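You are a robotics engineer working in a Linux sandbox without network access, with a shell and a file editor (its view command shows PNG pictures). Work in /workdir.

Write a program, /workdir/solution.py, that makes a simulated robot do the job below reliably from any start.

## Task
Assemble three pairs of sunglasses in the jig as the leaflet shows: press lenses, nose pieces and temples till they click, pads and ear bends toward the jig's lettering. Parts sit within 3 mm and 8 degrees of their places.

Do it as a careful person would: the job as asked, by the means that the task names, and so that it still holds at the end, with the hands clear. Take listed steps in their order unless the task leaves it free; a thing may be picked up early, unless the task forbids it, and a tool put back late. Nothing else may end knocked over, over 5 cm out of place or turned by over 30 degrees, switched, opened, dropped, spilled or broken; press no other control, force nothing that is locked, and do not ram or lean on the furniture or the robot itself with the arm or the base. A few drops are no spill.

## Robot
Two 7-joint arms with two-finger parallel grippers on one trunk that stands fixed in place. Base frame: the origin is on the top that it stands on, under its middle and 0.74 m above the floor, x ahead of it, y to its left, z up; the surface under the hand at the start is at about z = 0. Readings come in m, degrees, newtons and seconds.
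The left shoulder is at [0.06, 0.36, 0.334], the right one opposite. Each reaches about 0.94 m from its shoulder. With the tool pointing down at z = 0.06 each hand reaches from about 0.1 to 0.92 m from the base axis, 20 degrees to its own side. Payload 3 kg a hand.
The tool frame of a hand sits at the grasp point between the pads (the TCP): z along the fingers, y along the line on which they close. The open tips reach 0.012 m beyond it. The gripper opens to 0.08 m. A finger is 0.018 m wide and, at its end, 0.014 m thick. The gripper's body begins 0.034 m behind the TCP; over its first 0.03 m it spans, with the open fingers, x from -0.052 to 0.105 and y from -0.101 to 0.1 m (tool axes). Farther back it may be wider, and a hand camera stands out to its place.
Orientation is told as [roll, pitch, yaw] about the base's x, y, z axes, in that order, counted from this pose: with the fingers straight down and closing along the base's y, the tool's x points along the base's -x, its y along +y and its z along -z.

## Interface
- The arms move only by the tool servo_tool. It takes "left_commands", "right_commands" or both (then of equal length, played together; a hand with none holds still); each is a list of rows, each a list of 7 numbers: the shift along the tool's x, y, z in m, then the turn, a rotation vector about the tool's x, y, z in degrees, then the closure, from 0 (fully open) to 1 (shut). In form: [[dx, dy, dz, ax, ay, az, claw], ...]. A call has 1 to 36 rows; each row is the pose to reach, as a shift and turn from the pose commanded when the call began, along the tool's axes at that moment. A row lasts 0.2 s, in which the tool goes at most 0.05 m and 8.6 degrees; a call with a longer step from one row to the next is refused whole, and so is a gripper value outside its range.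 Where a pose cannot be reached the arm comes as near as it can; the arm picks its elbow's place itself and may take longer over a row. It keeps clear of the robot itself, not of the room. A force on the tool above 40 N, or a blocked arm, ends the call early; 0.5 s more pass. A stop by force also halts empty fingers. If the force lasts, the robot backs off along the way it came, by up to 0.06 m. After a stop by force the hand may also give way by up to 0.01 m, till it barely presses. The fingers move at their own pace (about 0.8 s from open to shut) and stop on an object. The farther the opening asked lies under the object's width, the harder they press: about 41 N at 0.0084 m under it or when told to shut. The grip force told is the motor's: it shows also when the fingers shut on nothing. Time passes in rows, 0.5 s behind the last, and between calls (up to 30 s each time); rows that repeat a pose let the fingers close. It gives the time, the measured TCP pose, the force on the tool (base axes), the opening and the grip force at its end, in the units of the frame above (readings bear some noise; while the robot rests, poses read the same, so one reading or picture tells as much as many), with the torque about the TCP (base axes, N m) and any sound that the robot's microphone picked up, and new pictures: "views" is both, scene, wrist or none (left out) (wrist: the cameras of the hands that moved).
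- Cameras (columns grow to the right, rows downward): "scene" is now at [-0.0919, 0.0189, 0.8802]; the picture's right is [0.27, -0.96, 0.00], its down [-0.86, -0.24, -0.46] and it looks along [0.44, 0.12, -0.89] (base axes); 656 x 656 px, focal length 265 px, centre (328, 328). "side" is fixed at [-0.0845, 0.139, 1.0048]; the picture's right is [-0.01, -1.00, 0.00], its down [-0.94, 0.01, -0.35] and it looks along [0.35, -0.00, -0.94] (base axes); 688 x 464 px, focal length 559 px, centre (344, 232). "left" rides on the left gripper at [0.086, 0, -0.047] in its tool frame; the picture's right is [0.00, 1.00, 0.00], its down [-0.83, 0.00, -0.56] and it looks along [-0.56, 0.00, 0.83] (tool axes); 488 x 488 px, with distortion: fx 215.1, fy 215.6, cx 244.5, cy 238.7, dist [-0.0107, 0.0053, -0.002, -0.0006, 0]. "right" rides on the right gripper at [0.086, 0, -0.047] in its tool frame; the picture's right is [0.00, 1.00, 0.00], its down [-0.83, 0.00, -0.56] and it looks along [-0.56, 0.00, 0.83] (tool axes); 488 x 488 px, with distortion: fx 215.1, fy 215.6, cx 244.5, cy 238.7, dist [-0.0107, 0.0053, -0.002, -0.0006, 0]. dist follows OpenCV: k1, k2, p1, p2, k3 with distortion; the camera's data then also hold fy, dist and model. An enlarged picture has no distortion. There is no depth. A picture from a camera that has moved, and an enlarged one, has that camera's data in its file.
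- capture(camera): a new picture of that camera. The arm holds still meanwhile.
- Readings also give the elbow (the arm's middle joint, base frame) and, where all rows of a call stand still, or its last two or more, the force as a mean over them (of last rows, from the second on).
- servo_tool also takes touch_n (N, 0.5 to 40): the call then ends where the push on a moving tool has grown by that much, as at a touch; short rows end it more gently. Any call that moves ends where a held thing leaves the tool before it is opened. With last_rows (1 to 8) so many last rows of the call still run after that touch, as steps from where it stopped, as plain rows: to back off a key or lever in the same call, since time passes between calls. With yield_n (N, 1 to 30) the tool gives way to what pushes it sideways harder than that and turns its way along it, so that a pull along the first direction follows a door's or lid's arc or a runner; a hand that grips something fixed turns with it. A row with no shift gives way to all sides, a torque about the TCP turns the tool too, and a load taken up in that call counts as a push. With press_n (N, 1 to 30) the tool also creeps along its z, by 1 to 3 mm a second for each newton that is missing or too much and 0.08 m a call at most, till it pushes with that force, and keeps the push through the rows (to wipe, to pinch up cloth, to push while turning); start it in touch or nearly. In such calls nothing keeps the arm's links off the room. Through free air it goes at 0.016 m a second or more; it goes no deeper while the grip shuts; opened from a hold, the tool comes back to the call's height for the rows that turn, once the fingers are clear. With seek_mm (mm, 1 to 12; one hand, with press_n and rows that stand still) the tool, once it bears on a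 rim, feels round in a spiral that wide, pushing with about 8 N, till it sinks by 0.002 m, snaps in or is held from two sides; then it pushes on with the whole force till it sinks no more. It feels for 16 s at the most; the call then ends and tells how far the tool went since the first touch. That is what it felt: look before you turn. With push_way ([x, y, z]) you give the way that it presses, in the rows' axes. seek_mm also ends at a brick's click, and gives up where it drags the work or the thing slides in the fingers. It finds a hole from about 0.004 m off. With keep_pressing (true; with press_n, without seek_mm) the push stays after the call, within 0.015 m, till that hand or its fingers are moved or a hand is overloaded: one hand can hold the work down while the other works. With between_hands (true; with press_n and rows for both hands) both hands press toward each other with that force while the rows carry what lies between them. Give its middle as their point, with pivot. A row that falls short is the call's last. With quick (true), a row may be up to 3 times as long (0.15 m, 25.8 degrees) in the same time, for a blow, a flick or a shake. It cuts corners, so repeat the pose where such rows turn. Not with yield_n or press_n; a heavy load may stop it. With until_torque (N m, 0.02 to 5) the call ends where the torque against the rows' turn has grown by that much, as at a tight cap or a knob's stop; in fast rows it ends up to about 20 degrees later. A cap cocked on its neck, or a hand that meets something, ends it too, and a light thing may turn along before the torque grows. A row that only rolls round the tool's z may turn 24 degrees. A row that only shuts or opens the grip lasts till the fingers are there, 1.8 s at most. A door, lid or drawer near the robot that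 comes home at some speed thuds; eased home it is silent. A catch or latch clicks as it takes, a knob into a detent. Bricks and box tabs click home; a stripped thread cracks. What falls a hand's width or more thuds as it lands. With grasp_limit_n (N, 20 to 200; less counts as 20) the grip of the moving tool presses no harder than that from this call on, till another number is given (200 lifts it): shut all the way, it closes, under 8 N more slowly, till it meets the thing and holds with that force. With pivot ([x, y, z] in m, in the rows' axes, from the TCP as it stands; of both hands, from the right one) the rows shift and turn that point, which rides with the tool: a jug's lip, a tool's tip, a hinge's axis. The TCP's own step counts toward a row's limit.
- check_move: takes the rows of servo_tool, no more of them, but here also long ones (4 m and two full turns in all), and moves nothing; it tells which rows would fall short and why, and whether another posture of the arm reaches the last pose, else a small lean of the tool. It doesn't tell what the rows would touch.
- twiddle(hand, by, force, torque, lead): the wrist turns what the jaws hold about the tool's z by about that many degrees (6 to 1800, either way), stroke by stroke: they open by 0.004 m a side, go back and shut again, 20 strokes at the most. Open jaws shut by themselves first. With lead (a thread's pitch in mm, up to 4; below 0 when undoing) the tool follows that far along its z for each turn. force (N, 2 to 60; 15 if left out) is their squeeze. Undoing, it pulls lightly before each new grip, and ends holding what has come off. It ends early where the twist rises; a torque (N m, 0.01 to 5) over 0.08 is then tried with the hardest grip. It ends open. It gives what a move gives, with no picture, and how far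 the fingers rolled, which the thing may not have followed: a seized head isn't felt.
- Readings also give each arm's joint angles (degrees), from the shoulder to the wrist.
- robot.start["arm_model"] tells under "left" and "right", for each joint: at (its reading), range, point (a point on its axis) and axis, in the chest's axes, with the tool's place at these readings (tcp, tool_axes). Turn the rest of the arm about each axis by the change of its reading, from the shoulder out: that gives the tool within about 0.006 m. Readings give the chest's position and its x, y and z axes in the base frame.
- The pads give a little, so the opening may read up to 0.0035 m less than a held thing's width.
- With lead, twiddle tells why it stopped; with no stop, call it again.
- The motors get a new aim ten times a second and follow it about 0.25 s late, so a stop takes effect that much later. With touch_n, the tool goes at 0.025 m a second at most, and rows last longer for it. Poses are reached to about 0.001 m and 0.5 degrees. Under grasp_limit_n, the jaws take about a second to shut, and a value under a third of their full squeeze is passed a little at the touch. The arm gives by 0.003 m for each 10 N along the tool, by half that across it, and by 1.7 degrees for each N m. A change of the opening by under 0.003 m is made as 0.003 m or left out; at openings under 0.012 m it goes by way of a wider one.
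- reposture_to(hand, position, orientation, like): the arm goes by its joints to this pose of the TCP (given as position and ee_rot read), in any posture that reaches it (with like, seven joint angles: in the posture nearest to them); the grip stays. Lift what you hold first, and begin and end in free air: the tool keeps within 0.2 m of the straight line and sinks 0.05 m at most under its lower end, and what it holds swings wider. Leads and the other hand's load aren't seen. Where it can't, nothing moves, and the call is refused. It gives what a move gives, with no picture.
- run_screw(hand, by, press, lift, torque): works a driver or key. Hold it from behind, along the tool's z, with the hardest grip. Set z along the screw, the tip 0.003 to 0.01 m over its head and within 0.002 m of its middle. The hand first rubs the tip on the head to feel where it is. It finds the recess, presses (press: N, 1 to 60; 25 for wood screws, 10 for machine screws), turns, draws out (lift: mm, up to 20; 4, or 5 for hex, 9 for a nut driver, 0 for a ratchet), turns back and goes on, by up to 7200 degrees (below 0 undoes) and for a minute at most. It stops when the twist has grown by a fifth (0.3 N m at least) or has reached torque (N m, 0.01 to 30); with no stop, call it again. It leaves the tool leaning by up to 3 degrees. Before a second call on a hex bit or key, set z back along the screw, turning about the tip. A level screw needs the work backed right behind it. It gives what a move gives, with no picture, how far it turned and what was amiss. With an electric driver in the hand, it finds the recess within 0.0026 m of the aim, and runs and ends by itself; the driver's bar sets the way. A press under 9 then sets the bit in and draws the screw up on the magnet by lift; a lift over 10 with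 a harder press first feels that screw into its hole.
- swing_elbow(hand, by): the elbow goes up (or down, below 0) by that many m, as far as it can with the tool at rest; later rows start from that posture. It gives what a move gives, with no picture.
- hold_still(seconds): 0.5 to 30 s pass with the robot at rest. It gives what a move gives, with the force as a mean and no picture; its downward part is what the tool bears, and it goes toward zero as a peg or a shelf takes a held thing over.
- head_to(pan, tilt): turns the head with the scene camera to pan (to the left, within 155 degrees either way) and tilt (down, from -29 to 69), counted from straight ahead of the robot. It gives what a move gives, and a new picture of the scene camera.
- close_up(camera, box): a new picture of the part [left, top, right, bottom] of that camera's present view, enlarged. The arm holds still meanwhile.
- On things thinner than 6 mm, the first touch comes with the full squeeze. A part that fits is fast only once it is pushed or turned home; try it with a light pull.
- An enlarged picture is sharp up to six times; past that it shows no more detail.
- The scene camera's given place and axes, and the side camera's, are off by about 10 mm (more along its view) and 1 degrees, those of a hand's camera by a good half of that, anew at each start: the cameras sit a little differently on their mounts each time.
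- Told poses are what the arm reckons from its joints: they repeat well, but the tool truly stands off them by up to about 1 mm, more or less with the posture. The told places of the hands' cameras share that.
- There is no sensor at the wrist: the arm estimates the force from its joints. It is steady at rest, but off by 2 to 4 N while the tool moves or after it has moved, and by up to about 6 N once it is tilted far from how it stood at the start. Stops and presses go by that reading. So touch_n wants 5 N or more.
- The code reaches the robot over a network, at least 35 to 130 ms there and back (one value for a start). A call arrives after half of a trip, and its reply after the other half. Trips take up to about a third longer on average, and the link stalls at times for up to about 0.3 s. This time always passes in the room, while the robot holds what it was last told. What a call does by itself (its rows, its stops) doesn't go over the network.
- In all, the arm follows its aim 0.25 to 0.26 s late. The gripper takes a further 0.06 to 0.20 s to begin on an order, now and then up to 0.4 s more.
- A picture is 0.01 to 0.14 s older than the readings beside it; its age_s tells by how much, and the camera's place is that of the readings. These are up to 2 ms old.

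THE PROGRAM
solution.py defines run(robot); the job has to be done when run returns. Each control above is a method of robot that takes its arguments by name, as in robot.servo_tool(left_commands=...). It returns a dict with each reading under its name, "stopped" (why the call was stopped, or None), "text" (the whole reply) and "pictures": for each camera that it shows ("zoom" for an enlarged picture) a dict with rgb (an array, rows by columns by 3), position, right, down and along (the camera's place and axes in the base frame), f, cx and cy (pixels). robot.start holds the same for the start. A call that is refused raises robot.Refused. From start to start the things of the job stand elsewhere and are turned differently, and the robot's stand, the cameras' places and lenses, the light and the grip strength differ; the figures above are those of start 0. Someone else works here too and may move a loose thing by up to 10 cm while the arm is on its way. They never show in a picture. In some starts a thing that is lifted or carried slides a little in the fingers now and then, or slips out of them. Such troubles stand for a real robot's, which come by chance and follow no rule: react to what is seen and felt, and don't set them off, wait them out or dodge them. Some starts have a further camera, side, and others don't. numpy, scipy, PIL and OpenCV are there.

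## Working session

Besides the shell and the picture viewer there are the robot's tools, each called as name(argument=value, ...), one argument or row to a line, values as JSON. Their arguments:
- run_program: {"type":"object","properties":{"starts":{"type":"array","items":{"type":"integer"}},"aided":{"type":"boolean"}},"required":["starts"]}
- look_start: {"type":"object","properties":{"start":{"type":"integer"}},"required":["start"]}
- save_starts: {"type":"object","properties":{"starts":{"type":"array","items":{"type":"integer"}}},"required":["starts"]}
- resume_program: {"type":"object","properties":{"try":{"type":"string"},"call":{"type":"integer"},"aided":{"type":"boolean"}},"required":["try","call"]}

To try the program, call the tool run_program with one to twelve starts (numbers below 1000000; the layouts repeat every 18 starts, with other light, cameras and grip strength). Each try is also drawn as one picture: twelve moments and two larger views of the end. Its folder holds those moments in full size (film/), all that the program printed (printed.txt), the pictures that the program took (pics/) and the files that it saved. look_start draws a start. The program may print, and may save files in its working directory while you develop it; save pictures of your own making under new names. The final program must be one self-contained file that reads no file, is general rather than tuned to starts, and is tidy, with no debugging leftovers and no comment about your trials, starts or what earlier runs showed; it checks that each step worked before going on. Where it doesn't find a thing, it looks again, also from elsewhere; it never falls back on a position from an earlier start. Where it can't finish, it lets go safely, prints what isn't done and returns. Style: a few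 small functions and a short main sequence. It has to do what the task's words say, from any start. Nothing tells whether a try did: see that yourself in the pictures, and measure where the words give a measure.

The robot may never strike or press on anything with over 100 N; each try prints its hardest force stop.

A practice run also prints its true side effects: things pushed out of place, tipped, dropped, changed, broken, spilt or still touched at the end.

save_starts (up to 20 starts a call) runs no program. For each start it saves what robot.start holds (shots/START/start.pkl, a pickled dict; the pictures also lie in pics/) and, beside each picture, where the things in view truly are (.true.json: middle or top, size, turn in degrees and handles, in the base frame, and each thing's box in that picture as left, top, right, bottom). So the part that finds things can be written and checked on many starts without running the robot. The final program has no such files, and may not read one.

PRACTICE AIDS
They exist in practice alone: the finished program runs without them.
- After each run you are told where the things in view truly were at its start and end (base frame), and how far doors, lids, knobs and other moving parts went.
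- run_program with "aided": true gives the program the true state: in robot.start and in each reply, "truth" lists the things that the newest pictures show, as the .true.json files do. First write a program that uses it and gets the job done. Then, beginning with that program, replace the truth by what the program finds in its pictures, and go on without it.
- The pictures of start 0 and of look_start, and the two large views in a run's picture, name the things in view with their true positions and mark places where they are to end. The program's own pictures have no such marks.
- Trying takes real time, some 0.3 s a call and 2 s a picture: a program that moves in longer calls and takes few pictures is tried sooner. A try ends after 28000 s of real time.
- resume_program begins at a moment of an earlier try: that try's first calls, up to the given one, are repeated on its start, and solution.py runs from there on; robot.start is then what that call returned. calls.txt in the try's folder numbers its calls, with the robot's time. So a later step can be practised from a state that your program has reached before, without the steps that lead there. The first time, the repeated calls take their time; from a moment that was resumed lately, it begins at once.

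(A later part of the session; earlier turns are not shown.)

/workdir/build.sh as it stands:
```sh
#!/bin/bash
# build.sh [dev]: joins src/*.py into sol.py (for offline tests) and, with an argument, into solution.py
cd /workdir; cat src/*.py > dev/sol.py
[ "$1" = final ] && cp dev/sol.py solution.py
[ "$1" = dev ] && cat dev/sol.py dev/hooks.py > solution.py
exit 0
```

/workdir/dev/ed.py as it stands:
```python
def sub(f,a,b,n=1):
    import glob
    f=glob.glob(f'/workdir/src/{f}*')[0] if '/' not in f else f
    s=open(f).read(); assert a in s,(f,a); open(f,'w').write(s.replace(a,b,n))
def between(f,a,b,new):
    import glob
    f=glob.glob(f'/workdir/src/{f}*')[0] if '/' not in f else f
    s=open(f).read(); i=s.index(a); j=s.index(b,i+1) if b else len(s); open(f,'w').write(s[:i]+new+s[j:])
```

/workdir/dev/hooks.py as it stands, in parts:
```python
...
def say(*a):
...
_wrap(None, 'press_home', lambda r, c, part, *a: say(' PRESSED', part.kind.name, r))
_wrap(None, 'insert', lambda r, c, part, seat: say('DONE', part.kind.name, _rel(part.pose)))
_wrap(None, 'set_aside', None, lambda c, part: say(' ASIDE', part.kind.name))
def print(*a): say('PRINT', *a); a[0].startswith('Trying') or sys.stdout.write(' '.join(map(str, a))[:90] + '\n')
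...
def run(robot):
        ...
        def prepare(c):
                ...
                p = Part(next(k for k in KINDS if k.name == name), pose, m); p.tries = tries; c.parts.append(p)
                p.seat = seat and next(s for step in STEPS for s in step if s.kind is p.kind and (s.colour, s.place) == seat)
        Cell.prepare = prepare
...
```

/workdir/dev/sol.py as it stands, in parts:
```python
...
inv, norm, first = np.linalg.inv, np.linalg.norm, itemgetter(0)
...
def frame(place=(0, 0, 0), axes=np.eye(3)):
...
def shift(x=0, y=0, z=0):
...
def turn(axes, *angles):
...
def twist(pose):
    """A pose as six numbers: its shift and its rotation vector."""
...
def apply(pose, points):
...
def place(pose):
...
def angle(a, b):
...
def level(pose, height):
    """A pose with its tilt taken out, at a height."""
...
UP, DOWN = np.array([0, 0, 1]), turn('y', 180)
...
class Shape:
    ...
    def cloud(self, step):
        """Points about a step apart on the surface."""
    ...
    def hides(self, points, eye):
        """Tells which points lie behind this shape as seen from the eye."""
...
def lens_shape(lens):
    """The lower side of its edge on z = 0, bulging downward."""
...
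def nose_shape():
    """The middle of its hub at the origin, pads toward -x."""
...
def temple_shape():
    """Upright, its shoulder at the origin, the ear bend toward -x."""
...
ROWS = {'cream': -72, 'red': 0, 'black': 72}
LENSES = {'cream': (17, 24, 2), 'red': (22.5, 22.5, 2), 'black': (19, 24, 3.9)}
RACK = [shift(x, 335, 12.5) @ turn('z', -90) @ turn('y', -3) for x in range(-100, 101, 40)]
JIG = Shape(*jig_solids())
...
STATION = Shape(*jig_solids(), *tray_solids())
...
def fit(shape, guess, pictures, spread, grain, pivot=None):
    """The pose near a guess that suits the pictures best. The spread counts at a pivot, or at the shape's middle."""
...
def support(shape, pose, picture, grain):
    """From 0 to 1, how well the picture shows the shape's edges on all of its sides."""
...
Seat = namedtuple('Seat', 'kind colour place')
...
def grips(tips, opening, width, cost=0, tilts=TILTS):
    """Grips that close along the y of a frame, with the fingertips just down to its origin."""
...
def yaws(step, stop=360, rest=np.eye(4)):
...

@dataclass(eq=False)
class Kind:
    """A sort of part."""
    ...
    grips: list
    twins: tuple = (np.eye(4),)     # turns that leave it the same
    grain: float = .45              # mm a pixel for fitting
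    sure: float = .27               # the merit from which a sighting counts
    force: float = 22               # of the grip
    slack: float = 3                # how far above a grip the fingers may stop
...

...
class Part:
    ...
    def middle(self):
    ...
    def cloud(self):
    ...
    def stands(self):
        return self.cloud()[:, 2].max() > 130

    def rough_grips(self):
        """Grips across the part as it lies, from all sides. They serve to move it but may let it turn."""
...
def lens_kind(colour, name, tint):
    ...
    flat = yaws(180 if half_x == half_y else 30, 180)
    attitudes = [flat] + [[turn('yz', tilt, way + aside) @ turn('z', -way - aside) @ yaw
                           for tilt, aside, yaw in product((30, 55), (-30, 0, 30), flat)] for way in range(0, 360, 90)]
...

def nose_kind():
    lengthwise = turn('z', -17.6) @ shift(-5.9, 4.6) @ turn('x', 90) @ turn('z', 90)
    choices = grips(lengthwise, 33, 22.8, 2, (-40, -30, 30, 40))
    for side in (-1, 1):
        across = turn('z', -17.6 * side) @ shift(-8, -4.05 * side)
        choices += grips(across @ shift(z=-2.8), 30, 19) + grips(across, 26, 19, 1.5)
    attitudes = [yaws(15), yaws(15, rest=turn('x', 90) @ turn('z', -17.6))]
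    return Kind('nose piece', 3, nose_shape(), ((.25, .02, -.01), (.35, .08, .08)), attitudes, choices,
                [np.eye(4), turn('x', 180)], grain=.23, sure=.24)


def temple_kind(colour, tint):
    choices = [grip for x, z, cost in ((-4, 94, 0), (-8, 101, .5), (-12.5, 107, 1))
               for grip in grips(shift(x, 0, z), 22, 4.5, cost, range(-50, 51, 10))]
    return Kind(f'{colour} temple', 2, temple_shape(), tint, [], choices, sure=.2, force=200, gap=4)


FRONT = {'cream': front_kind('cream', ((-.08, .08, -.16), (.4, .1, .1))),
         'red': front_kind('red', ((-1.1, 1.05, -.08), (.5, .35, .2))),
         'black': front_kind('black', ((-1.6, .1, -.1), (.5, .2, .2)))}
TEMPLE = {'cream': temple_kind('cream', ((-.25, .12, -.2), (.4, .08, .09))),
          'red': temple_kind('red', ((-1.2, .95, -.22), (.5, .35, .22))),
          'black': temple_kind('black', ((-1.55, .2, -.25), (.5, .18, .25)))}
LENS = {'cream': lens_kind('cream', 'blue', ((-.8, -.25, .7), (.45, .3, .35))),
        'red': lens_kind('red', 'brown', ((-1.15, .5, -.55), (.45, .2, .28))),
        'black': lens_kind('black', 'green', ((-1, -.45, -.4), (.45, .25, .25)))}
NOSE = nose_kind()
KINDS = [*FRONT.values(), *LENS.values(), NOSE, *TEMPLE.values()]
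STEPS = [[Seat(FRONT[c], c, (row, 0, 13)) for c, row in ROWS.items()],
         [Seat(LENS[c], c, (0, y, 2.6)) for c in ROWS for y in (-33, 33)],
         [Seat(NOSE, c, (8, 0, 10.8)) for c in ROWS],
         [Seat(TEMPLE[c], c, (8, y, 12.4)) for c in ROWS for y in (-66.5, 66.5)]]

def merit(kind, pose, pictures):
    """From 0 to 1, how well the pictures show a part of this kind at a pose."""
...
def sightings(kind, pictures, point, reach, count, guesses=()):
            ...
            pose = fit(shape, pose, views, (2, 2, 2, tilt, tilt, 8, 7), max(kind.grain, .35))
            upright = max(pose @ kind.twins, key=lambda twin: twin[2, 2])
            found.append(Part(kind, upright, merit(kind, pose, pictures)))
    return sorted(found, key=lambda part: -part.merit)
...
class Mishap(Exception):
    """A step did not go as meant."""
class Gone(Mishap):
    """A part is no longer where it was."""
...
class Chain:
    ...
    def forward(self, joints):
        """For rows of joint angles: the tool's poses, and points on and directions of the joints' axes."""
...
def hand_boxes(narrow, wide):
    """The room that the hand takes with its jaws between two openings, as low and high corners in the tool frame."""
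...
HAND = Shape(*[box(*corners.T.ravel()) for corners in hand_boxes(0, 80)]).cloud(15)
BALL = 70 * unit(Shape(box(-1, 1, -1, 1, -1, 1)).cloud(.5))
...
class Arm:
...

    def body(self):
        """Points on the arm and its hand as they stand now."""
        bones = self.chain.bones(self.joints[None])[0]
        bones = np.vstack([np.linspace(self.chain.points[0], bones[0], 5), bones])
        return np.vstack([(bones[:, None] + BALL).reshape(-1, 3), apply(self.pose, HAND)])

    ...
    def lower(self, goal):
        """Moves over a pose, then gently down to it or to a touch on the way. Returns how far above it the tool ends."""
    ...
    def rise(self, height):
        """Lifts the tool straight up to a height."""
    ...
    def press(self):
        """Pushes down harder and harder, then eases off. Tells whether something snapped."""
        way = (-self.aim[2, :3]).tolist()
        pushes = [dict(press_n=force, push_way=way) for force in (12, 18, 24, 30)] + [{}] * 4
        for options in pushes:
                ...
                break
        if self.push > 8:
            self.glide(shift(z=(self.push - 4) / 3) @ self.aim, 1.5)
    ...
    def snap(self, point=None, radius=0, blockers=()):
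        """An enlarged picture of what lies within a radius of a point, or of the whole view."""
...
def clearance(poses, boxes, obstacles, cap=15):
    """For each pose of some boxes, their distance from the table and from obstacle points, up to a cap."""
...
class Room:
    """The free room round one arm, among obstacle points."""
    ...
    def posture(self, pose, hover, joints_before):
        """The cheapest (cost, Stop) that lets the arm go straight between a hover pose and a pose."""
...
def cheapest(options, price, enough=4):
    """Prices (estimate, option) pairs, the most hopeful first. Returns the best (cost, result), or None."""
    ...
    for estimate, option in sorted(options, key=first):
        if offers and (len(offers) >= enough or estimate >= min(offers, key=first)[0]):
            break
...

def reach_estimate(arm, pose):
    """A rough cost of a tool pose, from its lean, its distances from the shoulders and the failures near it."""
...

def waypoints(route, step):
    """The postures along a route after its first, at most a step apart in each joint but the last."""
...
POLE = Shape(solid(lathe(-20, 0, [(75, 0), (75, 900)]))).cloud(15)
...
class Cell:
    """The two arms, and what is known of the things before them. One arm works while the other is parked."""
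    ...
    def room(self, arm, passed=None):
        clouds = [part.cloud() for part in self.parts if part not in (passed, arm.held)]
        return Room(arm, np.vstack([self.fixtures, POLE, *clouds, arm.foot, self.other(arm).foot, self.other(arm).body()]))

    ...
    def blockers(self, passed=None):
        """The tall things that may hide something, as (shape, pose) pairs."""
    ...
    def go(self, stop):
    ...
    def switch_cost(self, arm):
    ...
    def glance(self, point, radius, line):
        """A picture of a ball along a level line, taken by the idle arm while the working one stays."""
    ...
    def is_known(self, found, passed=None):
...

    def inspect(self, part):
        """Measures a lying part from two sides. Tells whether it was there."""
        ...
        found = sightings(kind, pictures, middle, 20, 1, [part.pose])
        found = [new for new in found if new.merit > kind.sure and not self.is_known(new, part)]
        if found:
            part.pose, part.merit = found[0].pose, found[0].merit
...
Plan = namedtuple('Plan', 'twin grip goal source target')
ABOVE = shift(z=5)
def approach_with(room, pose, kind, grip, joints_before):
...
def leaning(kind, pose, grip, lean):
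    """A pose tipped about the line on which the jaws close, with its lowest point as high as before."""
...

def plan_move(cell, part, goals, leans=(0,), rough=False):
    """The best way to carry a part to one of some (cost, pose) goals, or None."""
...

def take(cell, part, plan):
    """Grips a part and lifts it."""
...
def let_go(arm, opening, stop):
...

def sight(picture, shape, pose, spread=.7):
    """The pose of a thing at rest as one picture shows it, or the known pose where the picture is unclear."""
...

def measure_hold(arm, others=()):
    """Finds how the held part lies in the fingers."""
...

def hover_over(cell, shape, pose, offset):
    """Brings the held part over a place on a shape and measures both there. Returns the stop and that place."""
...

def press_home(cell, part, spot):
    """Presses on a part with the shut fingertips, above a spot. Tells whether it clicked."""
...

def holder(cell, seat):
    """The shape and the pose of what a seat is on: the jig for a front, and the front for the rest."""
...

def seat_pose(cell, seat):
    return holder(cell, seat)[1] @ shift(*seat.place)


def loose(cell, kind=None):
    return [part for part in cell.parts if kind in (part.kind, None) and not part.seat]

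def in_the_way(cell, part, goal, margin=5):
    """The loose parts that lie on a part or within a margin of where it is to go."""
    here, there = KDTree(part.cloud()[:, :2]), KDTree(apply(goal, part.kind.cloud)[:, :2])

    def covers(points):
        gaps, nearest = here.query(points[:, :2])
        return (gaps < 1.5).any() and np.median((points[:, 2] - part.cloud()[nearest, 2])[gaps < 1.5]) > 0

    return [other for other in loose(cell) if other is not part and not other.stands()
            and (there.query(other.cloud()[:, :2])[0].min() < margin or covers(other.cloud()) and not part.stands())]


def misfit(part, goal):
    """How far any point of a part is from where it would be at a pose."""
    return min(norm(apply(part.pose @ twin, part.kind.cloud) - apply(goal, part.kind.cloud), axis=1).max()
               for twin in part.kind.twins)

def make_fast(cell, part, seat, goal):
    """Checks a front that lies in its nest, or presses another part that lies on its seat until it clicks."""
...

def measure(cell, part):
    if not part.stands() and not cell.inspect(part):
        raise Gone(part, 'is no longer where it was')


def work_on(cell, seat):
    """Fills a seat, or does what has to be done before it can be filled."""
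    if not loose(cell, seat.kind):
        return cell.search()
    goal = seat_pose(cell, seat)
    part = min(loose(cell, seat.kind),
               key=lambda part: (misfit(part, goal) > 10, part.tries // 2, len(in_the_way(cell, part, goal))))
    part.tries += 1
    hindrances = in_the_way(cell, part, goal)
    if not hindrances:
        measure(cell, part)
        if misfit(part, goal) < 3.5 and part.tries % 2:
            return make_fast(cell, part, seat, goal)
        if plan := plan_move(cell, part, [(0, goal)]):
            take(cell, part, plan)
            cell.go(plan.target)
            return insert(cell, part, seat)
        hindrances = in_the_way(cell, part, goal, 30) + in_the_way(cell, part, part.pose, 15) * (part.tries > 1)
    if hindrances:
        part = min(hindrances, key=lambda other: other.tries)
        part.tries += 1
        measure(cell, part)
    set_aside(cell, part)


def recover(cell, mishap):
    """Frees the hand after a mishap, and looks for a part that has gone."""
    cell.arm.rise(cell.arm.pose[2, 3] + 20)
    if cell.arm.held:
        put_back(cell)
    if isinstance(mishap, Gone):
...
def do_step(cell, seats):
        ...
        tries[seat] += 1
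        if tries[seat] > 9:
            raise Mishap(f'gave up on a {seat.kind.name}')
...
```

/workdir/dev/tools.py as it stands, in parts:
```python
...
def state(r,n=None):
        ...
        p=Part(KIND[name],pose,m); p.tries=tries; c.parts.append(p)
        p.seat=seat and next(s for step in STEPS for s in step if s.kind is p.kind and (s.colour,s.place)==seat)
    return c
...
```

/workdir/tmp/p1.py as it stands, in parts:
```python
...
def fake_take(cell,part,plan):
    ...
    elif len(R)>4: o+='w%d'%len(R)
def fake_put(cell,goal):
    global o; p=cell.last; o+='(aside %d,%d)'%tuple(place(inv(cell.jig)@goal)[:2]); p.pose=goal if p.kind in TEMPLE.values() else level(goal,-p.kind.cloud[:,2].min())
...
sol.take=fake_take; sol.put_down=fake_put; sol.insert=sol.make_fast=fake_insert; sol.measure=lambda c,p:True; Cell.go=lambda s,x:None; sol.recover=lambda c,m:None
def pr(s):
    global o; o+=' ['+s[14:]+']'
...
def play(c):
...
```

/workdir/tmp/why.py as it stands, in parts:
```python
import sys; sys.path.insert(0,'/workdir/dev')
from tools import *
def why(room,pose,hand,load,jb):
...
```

View /workdir/tmp/a.png

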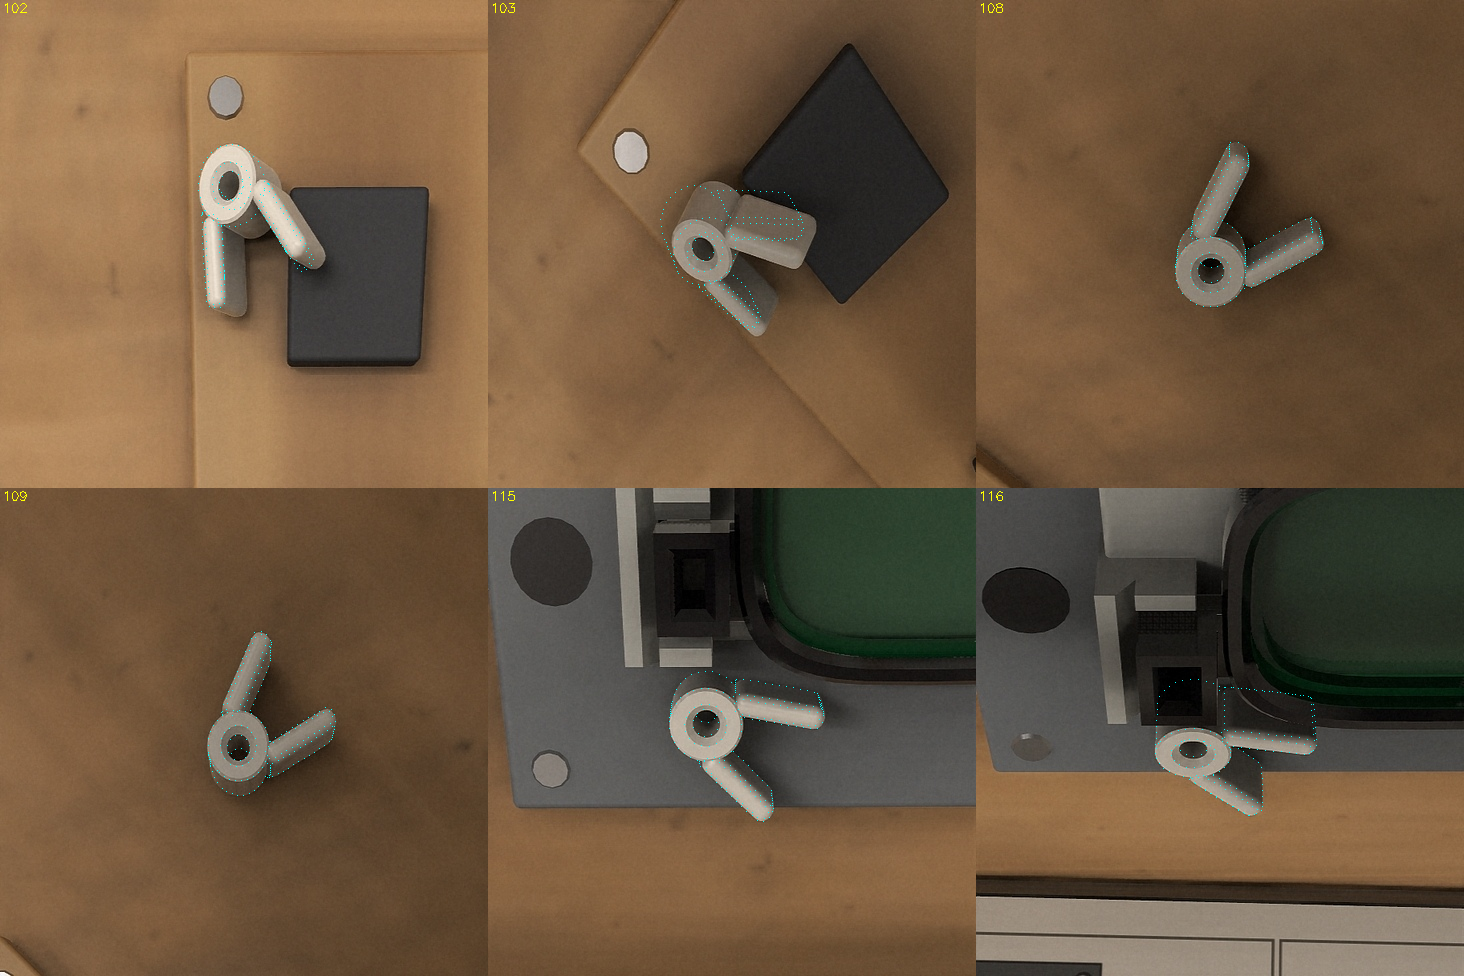

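```bash
cd /workdir && export OMP_NUM_THREADS=1 && cp -r src tmp/src_024 && cat > tmp/e.py <<'E'
import sys; sys.path.insert(0,'/workdir/dev')
from ed import *
# ---- parts
sub('40','''@dataclass(eq=False)''','''def tilted(attitudes, tilts, asides):
    """Four groups of attitudes that are tilted, toward the four sides."""
    return [[turn('yz', tilt, way + aside) @ turn('z', -way - aside) @ attitude
             for tilt, aside, attitude in product(tilts, asides, attitudes)] for way in range(0, 360, 90)]


@dataclass(eq=False)''')
sub('40','''    twins: tuple = (np.eye(4),)     # turns that leave it the same
''','''    twins: tuple = (np.eye(4),)     # turns that leave it the same
    flips: tuple = (np.eye(4),)     # turns that only leave it looking the same
    rests: tuple = (np.eye(4),)     # how it can be laid down
''')
sub('40','return self.cloud()[:, 2].max() > 130','return np.ptp(self.cloud()[:, 2]) > 125')
between('40','    attitudes = [flat] + [[turn','\n\ndef nose_kind','''    return Kind(f'{name} lens', 2, lens_shape(LENSES[colour]), tint, [flat, *tilted(flat, (30, 55), (-30, 0, 30))], choices,
                twins=yaws(20 if half_x == half_y else 180), sure=.36, slack=1.5, gap=7)
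''')
between('40','def nose_kind','FRONT = {','''def nose_kind():
    choices, flips = [], [np.eye(4), turn('x', 180)]
    for side in (-1, 1):
        across = turn('z', -17.6 * side) @ shift(-8, -4.05 * side)
        choices += grips(across @ shift(z=-2.8), 30, 19) + grips(across, 26, 19, 1.5)
    sideways = turn('zx', -17.6, 90)
    attitudes = [yaws(15), yaws(15, rest=sideways) + yaws(20, rest=turn('y', -90)), *tilted(yaws(15), [30], [0])]
    return Kind('nose piece', 3, nose_shape(), ((.25, .02, -.01), (.35, .08, .08)), attitudes, choices,
                flips=flips, rests=[*flips, *sideways @ flips], grain=.23, sure=.24)


def temple_kind(colour, tint):
    choices = [grip for x, z, cost in ((-4, 94, 0), (-8, 101, .5), (-12.5, 107, 1))
               for grip in grips(shift(x, 0, z), 22, 4.5, cost, range(-50, 51, 10))]
    rests = [turn('x', 90), turn('x', -90)]
    for rest, (z, width, cost) in product(rests, ((80, 6.2, 4), (62, 6.9, 4.5), (44, 8, 5))):
        choices += grips(shift(z=z) @ inv(rest) @ shift(z=-1.4) @ turn('z', 90), 20, width, cost)
    return Kind(f'{colour} temple', 2, temple_shape(), tint, [yaws(4, rest=rest) for rest in rests], choices,
                rests=rests, sure=.2, force=200, gap=4)


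''')
sub('40','''STEPS = [[Seat(FRONT[c], c, (row, 0, 13)) for c, row in ROWS.items()],
         [Seat(LENS[c], c, (0, y, 2.6)) for c in ROWS for y in (-33, 33)],
         [Seat(NOSE, c, (8, 0, 10.8)) for c in ROWS],
         [Seat(TEMPLE[c], c, (8, y, 12.4)) for c in ROWS for y in (-66.5, 66.5)]]''','''STEPS = [[Seat(FRONT[c], c, (row, 0, 13)) for c, row in ROWS.items()],
         [Seat(LENS[c], c, (row, y, 15.6)) for c, row in ROWS.items() for y in (-33, 33)],
         [Seat(NOSE, c, (row + 8, 0, 23.8)) for c, row in ROWS.items()],
         [Seat(TEMPLE[c], c, (row + 8, y, 25.4)) for c, row in ROWS.items() for y in (-66.5, 66.5)]]''')
sub('40','''            upright = max(pose @ kind.twins, key=lambda twin: twin[2, 2])
            found.append(Part(kind, upright, merit(kind, pose, pictures)))''','''            way_up = guesses[0][:3, 2] if guesses else UP
            pose = max(pose @ kind.flips, key=lambda flipped: flipped[:3, 2] @ way_up)
            found.append(Part(kind, pose, merit(kind, pose, pictures)))''')
# ---- arm
sub('50','''    def body(self):
        """Points on the arm and its hand as they stand now."""
        bones = self.chain.bones(self.joints[None])[0]
        bones = np.vstack([np.linspace(self.chain.points[0], bones[0], 5), bones])
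        return np.vstack([(bones[:, None] + BALL).reshape(-1, 3), apply(self.pose, HAND)])''','''    def body(self, joints):
        """Points on the arm and its hand in a posture."""
        bones, tool = self.chain.bones(joints[None])[0], self.chain.forward(joints[None])[0][0]
        bones = np.vstack([np.linspace(self.chain.points[0], bones[0], 5), bones])
        return np.vstack([self.foot, *bones[:, None] + BALL, apply(tool, HAND)])''')
between('50','''        pushes = [dict(press_n''','''        if self.push > 8''','''        pushes = [(0, dict(press_n=force, push_way=way)) for force in (12, 18, 24, 30)] + [(1.2, {}), (1, {}), (4, {})]
        for depth, options in pushes:
            if self.snapped or self.play([shift(z=-depth) @ self.aim] * 4, **options)['stopped']:
                break
''')
# ---- plan
between('60','def reach_estimate','def waypoints','''def reach_estimate(arm, poses):
    """A rough cost of tool poses, from their lean, their distances from the shoulders and the failures near them."""
    own, other = (norm(place(poses)[..., :2] - arm.base * (1, side), axis=-1) for side in (1, -1))
    failures = sum((norm(place(poses - old), axis=-1) < 30) & (norm((poses - old)[..., :3, :3], axis=(-2, -1)) < .4)
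                   for old in arm.failures)
    awkward = np.maximum(0, 330 - own) / 50 + np.maximum(0, own - 680) / 80 + np.maximum(0, 300 - other) / 100
    lean = angle(-poses[..., :3, 2], UP)
    return np.where(lean < 57, lean / 25 + awkward + 3 * failures, np.inf)


''')
sub('60','''        if offers and (len(offers) >= enough or estimate >= min(offers, key=first)[0]):''','''        if len(offers) >= enough or estimate >= min(map(first, offers), default=np.inf):''')
# ---- cell
sub('70','''        clouds = [part.cloud() for part in self.parts if part not in (passed, arm.held)]
        return Room(arm, np.vstack([self.fixtures, POLE, *clouds, arm.foot, self.other(arm).foot, self.other(arm).body()]))''','''        """The room that an arm has, once the other one has made way if it can."""
        clouds, other = [part.cloud() for part in self.parts if part not in (passed, arm.held)], self.other(arm)
        body = other.body(other.parked if other is self.arm and not other.held else other.joints)
        return Room(arm, np.vstack([self.fixtures, POLE, *clouds, arm.foot, body]))''')
sub('70','''        found = [new for new in found if new.merit > kind.sure and not self.is_known(new, part)]
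''','''        found = [new for new in found if new.merit > kind.sure and not self.is_known(new, part) and not self.buries(new)]
''')
sub('70','''    def inspect(self, part):''','''    def buries(self, part):
        """Tells whether a part would stick in the jig or in a tray."""
        points = apply(inv(self.jig), part.cloud()[::4]) + 2.5 * UP
        return STATION.hides(points, points.mean(0) + 3000 * UP).mean() > .1

    def inspect(self, part):''')
# ---- job
between('80','def plan_move','def take(','''def plan_move(cell, part, goals, costs=0, leans=(0,), rough=False):
    """The best way to carry a part to one of some goal poses, perhaps leaning a little, or None."""
    kind, room = part.kind, cache(lambda arm: cell.room(arm, part))
    turns = np.array([turn('y', lean) for lean in leans])[:, None]

    def estimates(arm, grip):
        return np.abs(leans)[:, None] / 8 + costs + reach_estimate(arm, goals @ grip.pose @ turns)

    def price_target(source, twin, grip, lean, choice):
        goal = leaning(kind, goals[choice], grip, leans[lean])
        offer = approach_with(room(source.arm), ABOVE @ goal @ grip.pose, kind, grip, source.joints)
        return offer and (offer[0], Plan(twin, grip, goal, source, offer[1]))

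    def price(arm, twin, grip):
        offer = approach_with(room(arm), part.pose @ twin @ grip.pose, kind, grip, arm.joints)
        if not offer or clearance(grip.pose[None], hand_boxes(0, 0)[:5], kind.cloud)[0] < 0:
            return None
        table = estimates(arm, grip)
        ends = sorted(((estimate, (offer[1], twin, grip, *index)) for index, estimate in np.ndenumerate(table)), key=first)
        best = cheapest(ends[:40], price_target, 2)
        return best and (offer[0] + best[0] - table.min(), best[1])

    choices = [*product(kind.twins, kind.grips), *product([np.eye(4)], part.rough_grips() if rough else [])]
    best = cheapest([(grip.cost + cell.switch_cost(arm) + reach_estimate(arm, part.pose @ twin @ grip.pose)
                      + estimates(arm, grip).min(), (arm, twin, grip)) for arm, (twin, grip) in product(cell.arms, choices)],
                    price, 6)
    return best and best[1]


''')
between('80','def sight(','def measure_hold','''def jig_error(cell, picture):
    """How far off the jig seems in a picture, as a motion in the base frame. It is nothing where the jig is unclear."""
    seen = fit(JIG, cell.jig, [picture], (1.2, 1.2, .5, .15, .15, .3, 0), .55)
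    return seen @ inv(cell.jig) if support(JIG, seen, picture, .55) > .3 else np.eye(4)


''')
between('80','def hover_over','def press_home','''def line_up(cell, goal):
    """Measures the jig and the held part from above a goal, a temple also from the side. Returns the goal as found."""
    arm, part, others = cell.arm, cell.arm.held, []
    error = jig_error(cell, arm.snap(place(goal), 115, [*cell.blockers(), (part.kind.shape, part.pose)]))
    if part.stands():
        others.append(cell.glance(place(part.pose), 115, arm.pose[:3, 1]))
        others[0].camera = error @ inv(jig_error(cell, others[0])) @ others[0].camera
    if not arm.grip.rough:
        measure_hold(arm, others)
    return error @ goal


def set_on(cell, stop, goal, gap):
    """Lowers the held part from a stop until it touches within a gap above a goal. Returns the stop that served."""
    arm, kind = cell.arm, cell.arm.held.kind
    cell.go(stop)
    for _ in range(3):
        pose = line_up(cell, goal) @ arm.grip.pose
        if np.abs(twist(inv(stop.pose) @ ABOVE @ pose)).max() > 8:
            if not (offer := approach_with(cell.room(arm), ABOVE @ pose, kind, arm.grip, arm.joints)):
                break
            cell.go(stop := offer[1])
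            continue
        try:
            if arm.lower(shift(z=-2) @ pose) < gap + 2:
                return stop
        except Gone as gone:
            if gone.part.pose[2, 3] - goal[2, 3] < gap and not gone.part.stands():
                return stop
            raise
        arm.rise(stop.hover[2, 3])
    arm.failures.append(stop.pose)
    raise Mishap(f'a {kind.name} does not go down')


def put_down(cell, stop, goal):
    let_go(cell.arm, cell.arm.grip.opening, set_on(cell, stop, goal, 8))


def free_places(cell, part):
    """Poses in which to leave a part for a while, on the table or a temple in the rack, and their costs."""
    kind, points = part.kind, np.vstack([cell.room(arm, part).points for arm in cell.arms])
    low, tall = KDTree(points[points[:, 2] < 200, :2]), KDTree(points[(points[:, 2] > 40) & (points[:, 2] < 200), :2])

    def costs(goals):
        middles = apply(goals, kind.shape.middle)[:, 0]
        reach = np.sort([reach_estimate(arm, frame(middles) @ DOWN) for arm in cell.arms], 0)
        return (norm(middles - part.middle(), axis=1) / 300 + np.maximum(0, 140 - tall.query(middles[:, :2])[0]) / 25
                + (1, .5) @ reach + angle(goals[:, :3, 2], UP) / 15)

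    places = [place(other.pose) for other in cell.parts]
    chosen = [slot for slot in cell.jig @ RACK if kind in TEMPLE.values() and norm(places - place(slot), axis=1).min() > 15]
    spots = cell.jig @ [shift(x, y) @ yaw for x, y, yaw in product(range(-205, 240, 40), range(-380, 500, 40), yaws(45))]
    for rest in kind.rests:
        lying = rest @ shift(*-kind.shape.middle)
        goals = spots @ shift(z=-apply(lying, kind.cloud)[:, 2].min()) @ lying
        goals = goals[low.query(apply(goals, kind.cloud[::15])[..., :2], distance_upper_bound=30)[0].min(1) > 28]
        chosen += list(goals[np.argsort(costs(goals))[:64]])
    return np.array(chosen), costs(np.array(chosen))


def set_aside(cell, part):
    """Moves a part to a free place from where it is easy to take, and turns it upright as far as one grip can."""
    plan = plan_move(cell, part, *free_places(cell, part), (0,) if part.stands() else (0, -14, 14, -27, 27), True)
    if not plan:
        raise Mishap(f'a {part.kind.name} cannot be gripped where it lies')
    take(cell, part, plan)
    put_down(cell, plan.target, plan.goal)


def put_back(cell):
    """Returns the held part to where it was taken from."""
    arm, (stop, pose) = cell.arm, cell.arm.origin
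    with suppress(Mishap):
        put_down(cell, stop._replace(pose=ABOVE @ stop.pose), pose)
    if arm.held:
        cell.go(stop)
        arm.lower(stop.pose)
        let_go(arm, arm.grip.opening, stop)


''')
between('80','def holder(','def loose(','''def seat_pose(cell, seat):
    return cell.jig @ shift(*seat.place)


''')
between('80','def in_the_way','def misfit','''def in_the_way(cell, part, goal, margin=5):
    """The loose parts that lie on a part, or within a margin of where it is to go. A front would wall small ones in."""
    here, there = KDTree(part.cloud()[:, :2]), KDTree(apply(goal, part.kind.cloud)[:, :2])

    def hinders(other):
        points = other.cloud()
        gaps, nearest = here.query(points[:, :2])
        covers = (gaps < 1.5).any() and np.median((points[:, 2] - part.cloud()[nearest, 2])[gaps < 1.5]) > 0
        walled = part.kind in FRONT.values() and other.kind not in FRONT.values()
        return there.query(points[:, :2])[0].min() < margin + 15 * walled or covers and not part.stands()

    return [other for other in loose(cell) if other is not part and not other.stands() and hinders(other)]


''')
between('80','def make_fast','def work_on','''def measure(cell, part):
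    if not part.stands() and not cell.inspect(part):
        raise Gone(part, 'is no longer where it was')


def make_fast(cell, part, seat):
    """Checks a front in its nest, or presses another part until it clicks. One that will not may be upside down."""
    goal, clicks = seat_pose(cell, seat), part.kind not in FRONT.values()
    if not (clicks and press_home(cell, part, place(goal))):
        measure(cell, part)
        if misfit(part, goal) > 3.5:
            raise Mishap(f'a {part.kind.name} does not lie on its seat')
        if clicks and not press_home(cell, part, place(goal)):
            part.pose = part.pose @ part.kind.flips[-1]
            raise Mishap(f'a {part.kind.name} did not click')
    part.pose, part.seat = goal, seat


def insert(cell, part, seat, plan):
    """Carries a part to its seat and makes it fast."""
    arm = plan.source.arm
    take(cell, part, plan)
    arm.snapped = False
    stop = set_on(cell, plan.target, plan.goal, part.kind.gap)
    if part.stands() and not arm.press():
        arm.rise(stop.hover[2, 3])
        raise Mishap(f'a {part.kind.name} did not click')
    let_go(arm, arm.grip.opening, stop)
    if arm.snapped and part.kind not in FRONT.values():
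        part.pose, part.seat = plan.goal, seat
    else:
        make_fast(cell, part, seat)


''')
sub('80','''            return make_fast(cell, part, seat, goal)
        if plan := plan_move(cell, part, [(0, goal)]):
            take(cell, part, plan)
            cell.go(plan.target)
            return insert(cell, part, seat)''','''            return make_fast(cell, part, seat)
        if plan := plan_move(cell, part, goal[None]):
            return insert(cell, part, seat, plan)''')
sub('80','if tries[seat] > 9:','if tries[seat] > 12:')
sub('/workdir/dev/hooks.py',"lambda r, c, part, seat: say('DONE'","lambda r, c, part, *a: say('DONE'")
sub('/workdir/dev/hooks.py',"if s.kind is p.kind and (s.colour, s.place) == seat)","if s.kind is p.kind and (s.colour, s.place[1]) == (seat[0], seat[1][1]))")
sub('/workdir/dev/tools.py',"if s.kind is p.kind and (s.colour,s.place)==seat)","if s.kind is p.kind and (s.colour,s.place[1])==(seat[0],seat[1][1]))")
between('/workdir/tmp/p1.py','def fake_put','def pr(s)','''def fake_put(cell,stop,goal):
    global o; p=cell.last; k=p.kind; o+='(aside %d,%d up%d)'%(*place(inv(cell.jig)@goal)[:2],angle(goal[:3,2],UP)); p.pose=goal
    if not p.stands():
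        rest=max(k.rests,key=lambda r:r[2,:3]@goal[2,:3]); T=level(goal@inv(rest),0)@rest; p.pose=shift(z=-apply(T,k.cloud)[:,2].min())@T
def fake_insert(cell,part,seat,plan=None):
    if plan: fake_take(cell,part,plan)
    part.pose,part.seat=seat_pose(cell,seat),seat
sol.take=fake_take; sol.put_down=fake_put; sol.insert=sol.make_fast=fake_insert; sol.measure=lambda c,p:True; Cell.go=lambda s,x:None; sol.recover=lambda c,m:None
''')
E
python tmp/e.py && ./build.sh && cat > tmp/q1.py <<'E'
import sys; sys.path.insert(0,'/workdir/tmp')
from p1 import *
from why import near
c=state('024_start35',561); 
for p in c.parts:
    if p.kind is NOSE and not p.seat and p.pose[2,3]>20: p.pose=p.pose@turn('x',180); print('flipped',show(p.pose))
print(play(c))
for r,n in (('024_start24',406),('024_start28',295),('024_start22',636)): print(r,play(state(r,n))[:600],flush=True)
E
python tmp/q1.py
```

```text
flipped [373.6 -79.2  24.9] [-179.8    1.1   -0.7]
375s [a nose piece cannot be gripped where it lies.] [a nose piece cannot be gripped where it lies.] [a nose piece cannot be gripped where it lies.] pR:9/10c2 [a nose piece cannot be gripped where it lies.] [a nose piece cannot be gripped where it lies.] [a nose piece cannot be gripped where it lies.] [a nose piece cannot be gripped where it lies.] [a nose piece cannot be gripped where it lies.] [a nose piece cannot be gripped where it lies.] [a nose piece cannot be gripped where it lies.] [a nose piece cannot be gripped where it lies.] [a nose piece cannot be gripped where it lies.] STOP gave up on a nose piece
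024_start24 46s pL:6/0(aside 238,-343 up0) lL:6/0(aside -165,-220 up0) lL:0/0(aside -165,-140 up0) lL:0/0(aside -165,-140 up0) lL:0/0(aside -165,-220 up0) lL:0/0(aside -165,-220 up0) lL:0/0(aside -165,-140 up0) lL:0/0(aside -165,-140 up0) lL:0/0(aside -165,-220 up0) lL:0/0(aside -165,-220 up0) lL:0/0(aside -165,-140 up0) lL:0/0(aside -165,-140 up0) lL:0/0(aside -165,-220 up0) lL:0/0(aside -165,-220 up0) lL:0/0(aside -165,-140 up0) lL:0/0(aside -165,-140 up0) lL:0/0(aside -165,-220 up0) lL:0/0(aside -165,-220 up0) lL:0/0(aside -165,-140 up0) lL:0/0(aside -165,-140 up0) lL:0/0(aside -165,-220 up0) lL:0/0(as
024_start28 12s lR:33/30 lR:1/0 lR:3/0 lR:7/0 lR:2/0 pL:0/7c5r(aside -164,-345 up0) pR:0/0 pL:20/20 pL:0/0 tL:27/30 tL:36/40 tL:17/20fw5 tL:17/20fw5 tL:7/10 tL:7/10
024_start22 1s tR:7/10 tR:7/10 tR:6/10 tR:2/0
```

```bash
cd /workdir && export OMP_NUM_THREADS=1 && cat > tmp/q2.py <<'E'
import sys; sys.path.insert(0,'/workdir/tmp')
from why import *
for r in sorted(glob.glob('/workdir/runs/024*')):
    try: print(r[-2:],show(state(r).leaflet),end=';')
    except: pass
c=state('024_start24',406); print()
p=[p for p in c.parts if p.kind is LENS['black']][0]
for s in STEPS[1][4:]: table(c,p,ABOVE@seat_pose(c,s))
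c=state('024_start35',561)
p=[p for p in c.parts if p.kind is NOSE and not p.seat and p.pose[2,3]>20][0]; p.pose=p.pose@turn('x',180)
t=time.time(); G,C=free_places(c,p); print(len(G),time.time()-t, np.sort(C)[::16])
a=c.arms[1]; room=c.room(a,p); turns=np.array([turn('y',l) for l in (0,-14,14,-27,27)])[:,None]
ok=Counter()
for g in p.rough_grips():
    T=p.pose@g.pose; w=why(room,T,hand_boxes(g.width,g.opening),(NOSE.box,inv(g.pose)),a.joints); E=reach_estimate(a,G@g.pose@turns)+C
    ok[w[:4]]+=1
    if w[:2]=='OK' and np.isfinite(E[:,128:]).any(): print(w,show(inv(c.jig)@T@DOWN),'%.1f w%.1f'%(g.cost,g.width),E[:,128:].min(1),E[:,:128].min())
print(ok)
E
python tmp/q2.py | cut -c1-330 | head -40
```

```text
18 [162.  -45.8   0. ] [0.  0.  0.5];19 [156.5  22.5   0. ] [0.  0.  4.6];20 [162.    1.1   0. ] [ 0.   0.  -2.5];21 [168.    1.8   0. ] [0.  0.  0.3];22 [168.7   1.9   0. ] [0.  0.  0.5];24 [140.   11.2   0. ] [0.  0.  0.7];28 [165.8 -71.1   0. ] [ 0.   0.  -1.3];35 [161.6 -14.1   0. ] [ 0.   0.  -1.2];
left {'snug': 72}
   best snug ('snug-1.2', 10, 0.2)
right {'snug': 72}
   best snug ('snug-1.2', 10, 0.2)
left {'snug': 72}
   best snug ('snug-1.9', 20, 0.5)
right {'snug': 72}
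   best snug ('snug-1.9', 20, 0.5)
256 0.14501404762268066 [ 0.57  0.66  0.98  1.7   6.57  6.6   6.65  6.73  6.98  7.21  7.7   7.77 12.57 12.66 12.98 13.7 ]
OK2.1 [-1.1  2.3 36.5] [   0.    40.  -160.2] 5.8 w19.4 [ inf  inf  inf  inf 8.78] 13.129742326604138
OK2.2 [-1.1  2.3 34.5] [   0.    40.  -160.2] 5.2 w19.4 [ inf  inf  inf  inf 8.78] 13.129742326604138
OK3.6 [ 1.1  2.7 36.5] [  -0.    40.  -150.2] 5.9 w21.0 [ inf  inf 8.68  inf 8.43] 13.125393291635008
OK3.6 [ 1.5  3.  36.5] [ -0.  -30.   29.8] 5.7 w21.0 [ inf  inf  inf 8.62  inf] 12.727456496367815
OK2.2 [ 1.5  3.  36.5] [   0.    30.  -150.2] 5.7 w21.0 [ inf  inf  inf  inf 8.62] 12.72745649636781
OK1.1 [ 1.9  3.2 36.5] [ -0.  -20.   29.8] 5.4 w21.0 [ inf  inf  inf 8.84  inf] 12.817719630015482
OK1.4 [ 1.9  3.2 36.5] [   0.    20.  -150.2] 5.4 w21.0 [ inf  inf  inf  inf 8.84] 12.81771963001548
OK3.7 [ 1.1  2.7 34.5] [  -0.    40.  -150.2] 5.3 w21.0 [ inf  inf 8.68  inf 8.43] 13.125393291635008
OK3.6 [ 1.5  3.  34.5] [ -0.  -30.   29.8] 5.0 w21.0 [ inf  inf  inf 8.62  inf] 12.727456496367815
OK2.2 [ 1.5  3.  34.5] [   0.    30.  -150.2] 5.0 w21.0 [ inf  inf  inf  inf 8.62] 12.72745649636781
OK1.1 [ 1.9  3.2 34.5] [ -0.  -20.   29.8] 4.8 w21.0 [ inf  inf  inf 8.84  inf] 12.817719630015482
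OK1.4 [ 1.9  3.2 34.5] [   0.    20.  -150.2] 4.8 w21.0 [ inf  inf  inf  inf 8.84] 12.81771963001548
OK3.5 [ 2.2  3.1 36.5] [  -0.    30.  -140.2] 5.4 w22.1 [ inf  inf 8.72  inf 8.34] 12.723043036338785
OK0.9 [ 2.5  3.4 36.5] [ -0.  -20.   39.8] 5.1 w22.1 [ inf  inf  inf 8.63  inf] 12.824082497631068
OK1.3 [ 2.5  3.4 36.5] [   0.    20.  -140.2] 5.1 w22.1 [ inf  inf  inf  inf 8.63] 12.824082497631064
OK3.5 [ 2.2  3.1 34.5] [  -0.    30.  -140.2] 4.7 w22.1 [ inf  inf 8.72  inf 8.34] 12.723043036338785
OK0.9 [ 2.5  3.4 34.5] [ -0.  -20.   39.8] 4.5 w22.1 [ inf  inf  inf 8.63  inf] 12.824082497631068
OK1.3 [ 2.5  3.4 34.5] [   0.    20.  -140.2] 4.5 w22.1 [ inf  inf  inf  inf 8.63] 12.824082497631064
OK4.4 [ 2.6  2.9 36.6] [  -0.    40.  -130.2] 5.5 w22.7 [8.7   inf 8.22  inf 7.81] 13.113769380020797
OK2.6 [ 2.9  3.3 36.5] [   0.    30.  -130.2] 5.2 w22.7 [ inf  inf 8.56  inf 8.12] 12.717792125234563
OK1.0 [ 3.2  3.6 36.6] [  0.  -20.   49.8] 5.0 w22.7 [ inf  inf  inf 8.45  inf] 12.831225377358436
OK1.3 [ 3.2  3.6 36.6] [   0.    20.  -130.2] 5.0 w22.7 [ inf  inf  inf  inf 8.45] 12.831225377358436
OK0.3 [ 3.5  4.  36.2] [ -0.  -10.   49.8] 4.7 w22.7 [inf inf inf 8.8 inf] 12.713801415342077
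OK0.8 [ 3.5  4.  36.2] [   0.    10.  -130.2] 4.7 w22.7 [inf inf inf inf 8.8] 12.713801415342074
OK4.5 [ 2.6  2.9 34.6] [  -0.    40.  -130.2] 4.8 w22.7 [8.7   inf 8.22  inf 7.81] 13.113769380020797
OK2.7 [ 2.9  3.3 34.5] [   0.    30.  -130.2] 4.6 w22.7 [ inf  inf 8.56  inf 8.12] 12.717792125234563
OK1.0 [ 3.2  3.6 34.6] [  0.  -20.   49.8] 4.3 w22.7 [ inf  inf  inf 8.45  inf] 12.831225377358436
OK1.3 [ 3.2  3.6 34.6] [   0.    20.  -130.2] 4.3 w22.7 [ inf  inf  inf  inf 8.45] 12.831225377358436
OK0.3 [ 3.5  4.  34.2] [ -0.  -10.   49.8] 4.1 w22.7 [inf inf inf 8.8 inf] 12.713801415342077
OK0.8 [ 3.5  4.  34.2] [   0.    10.  -130.2] 4.1 w22.7 [inf inf inf inf 8.8] 12.713801415342074
```

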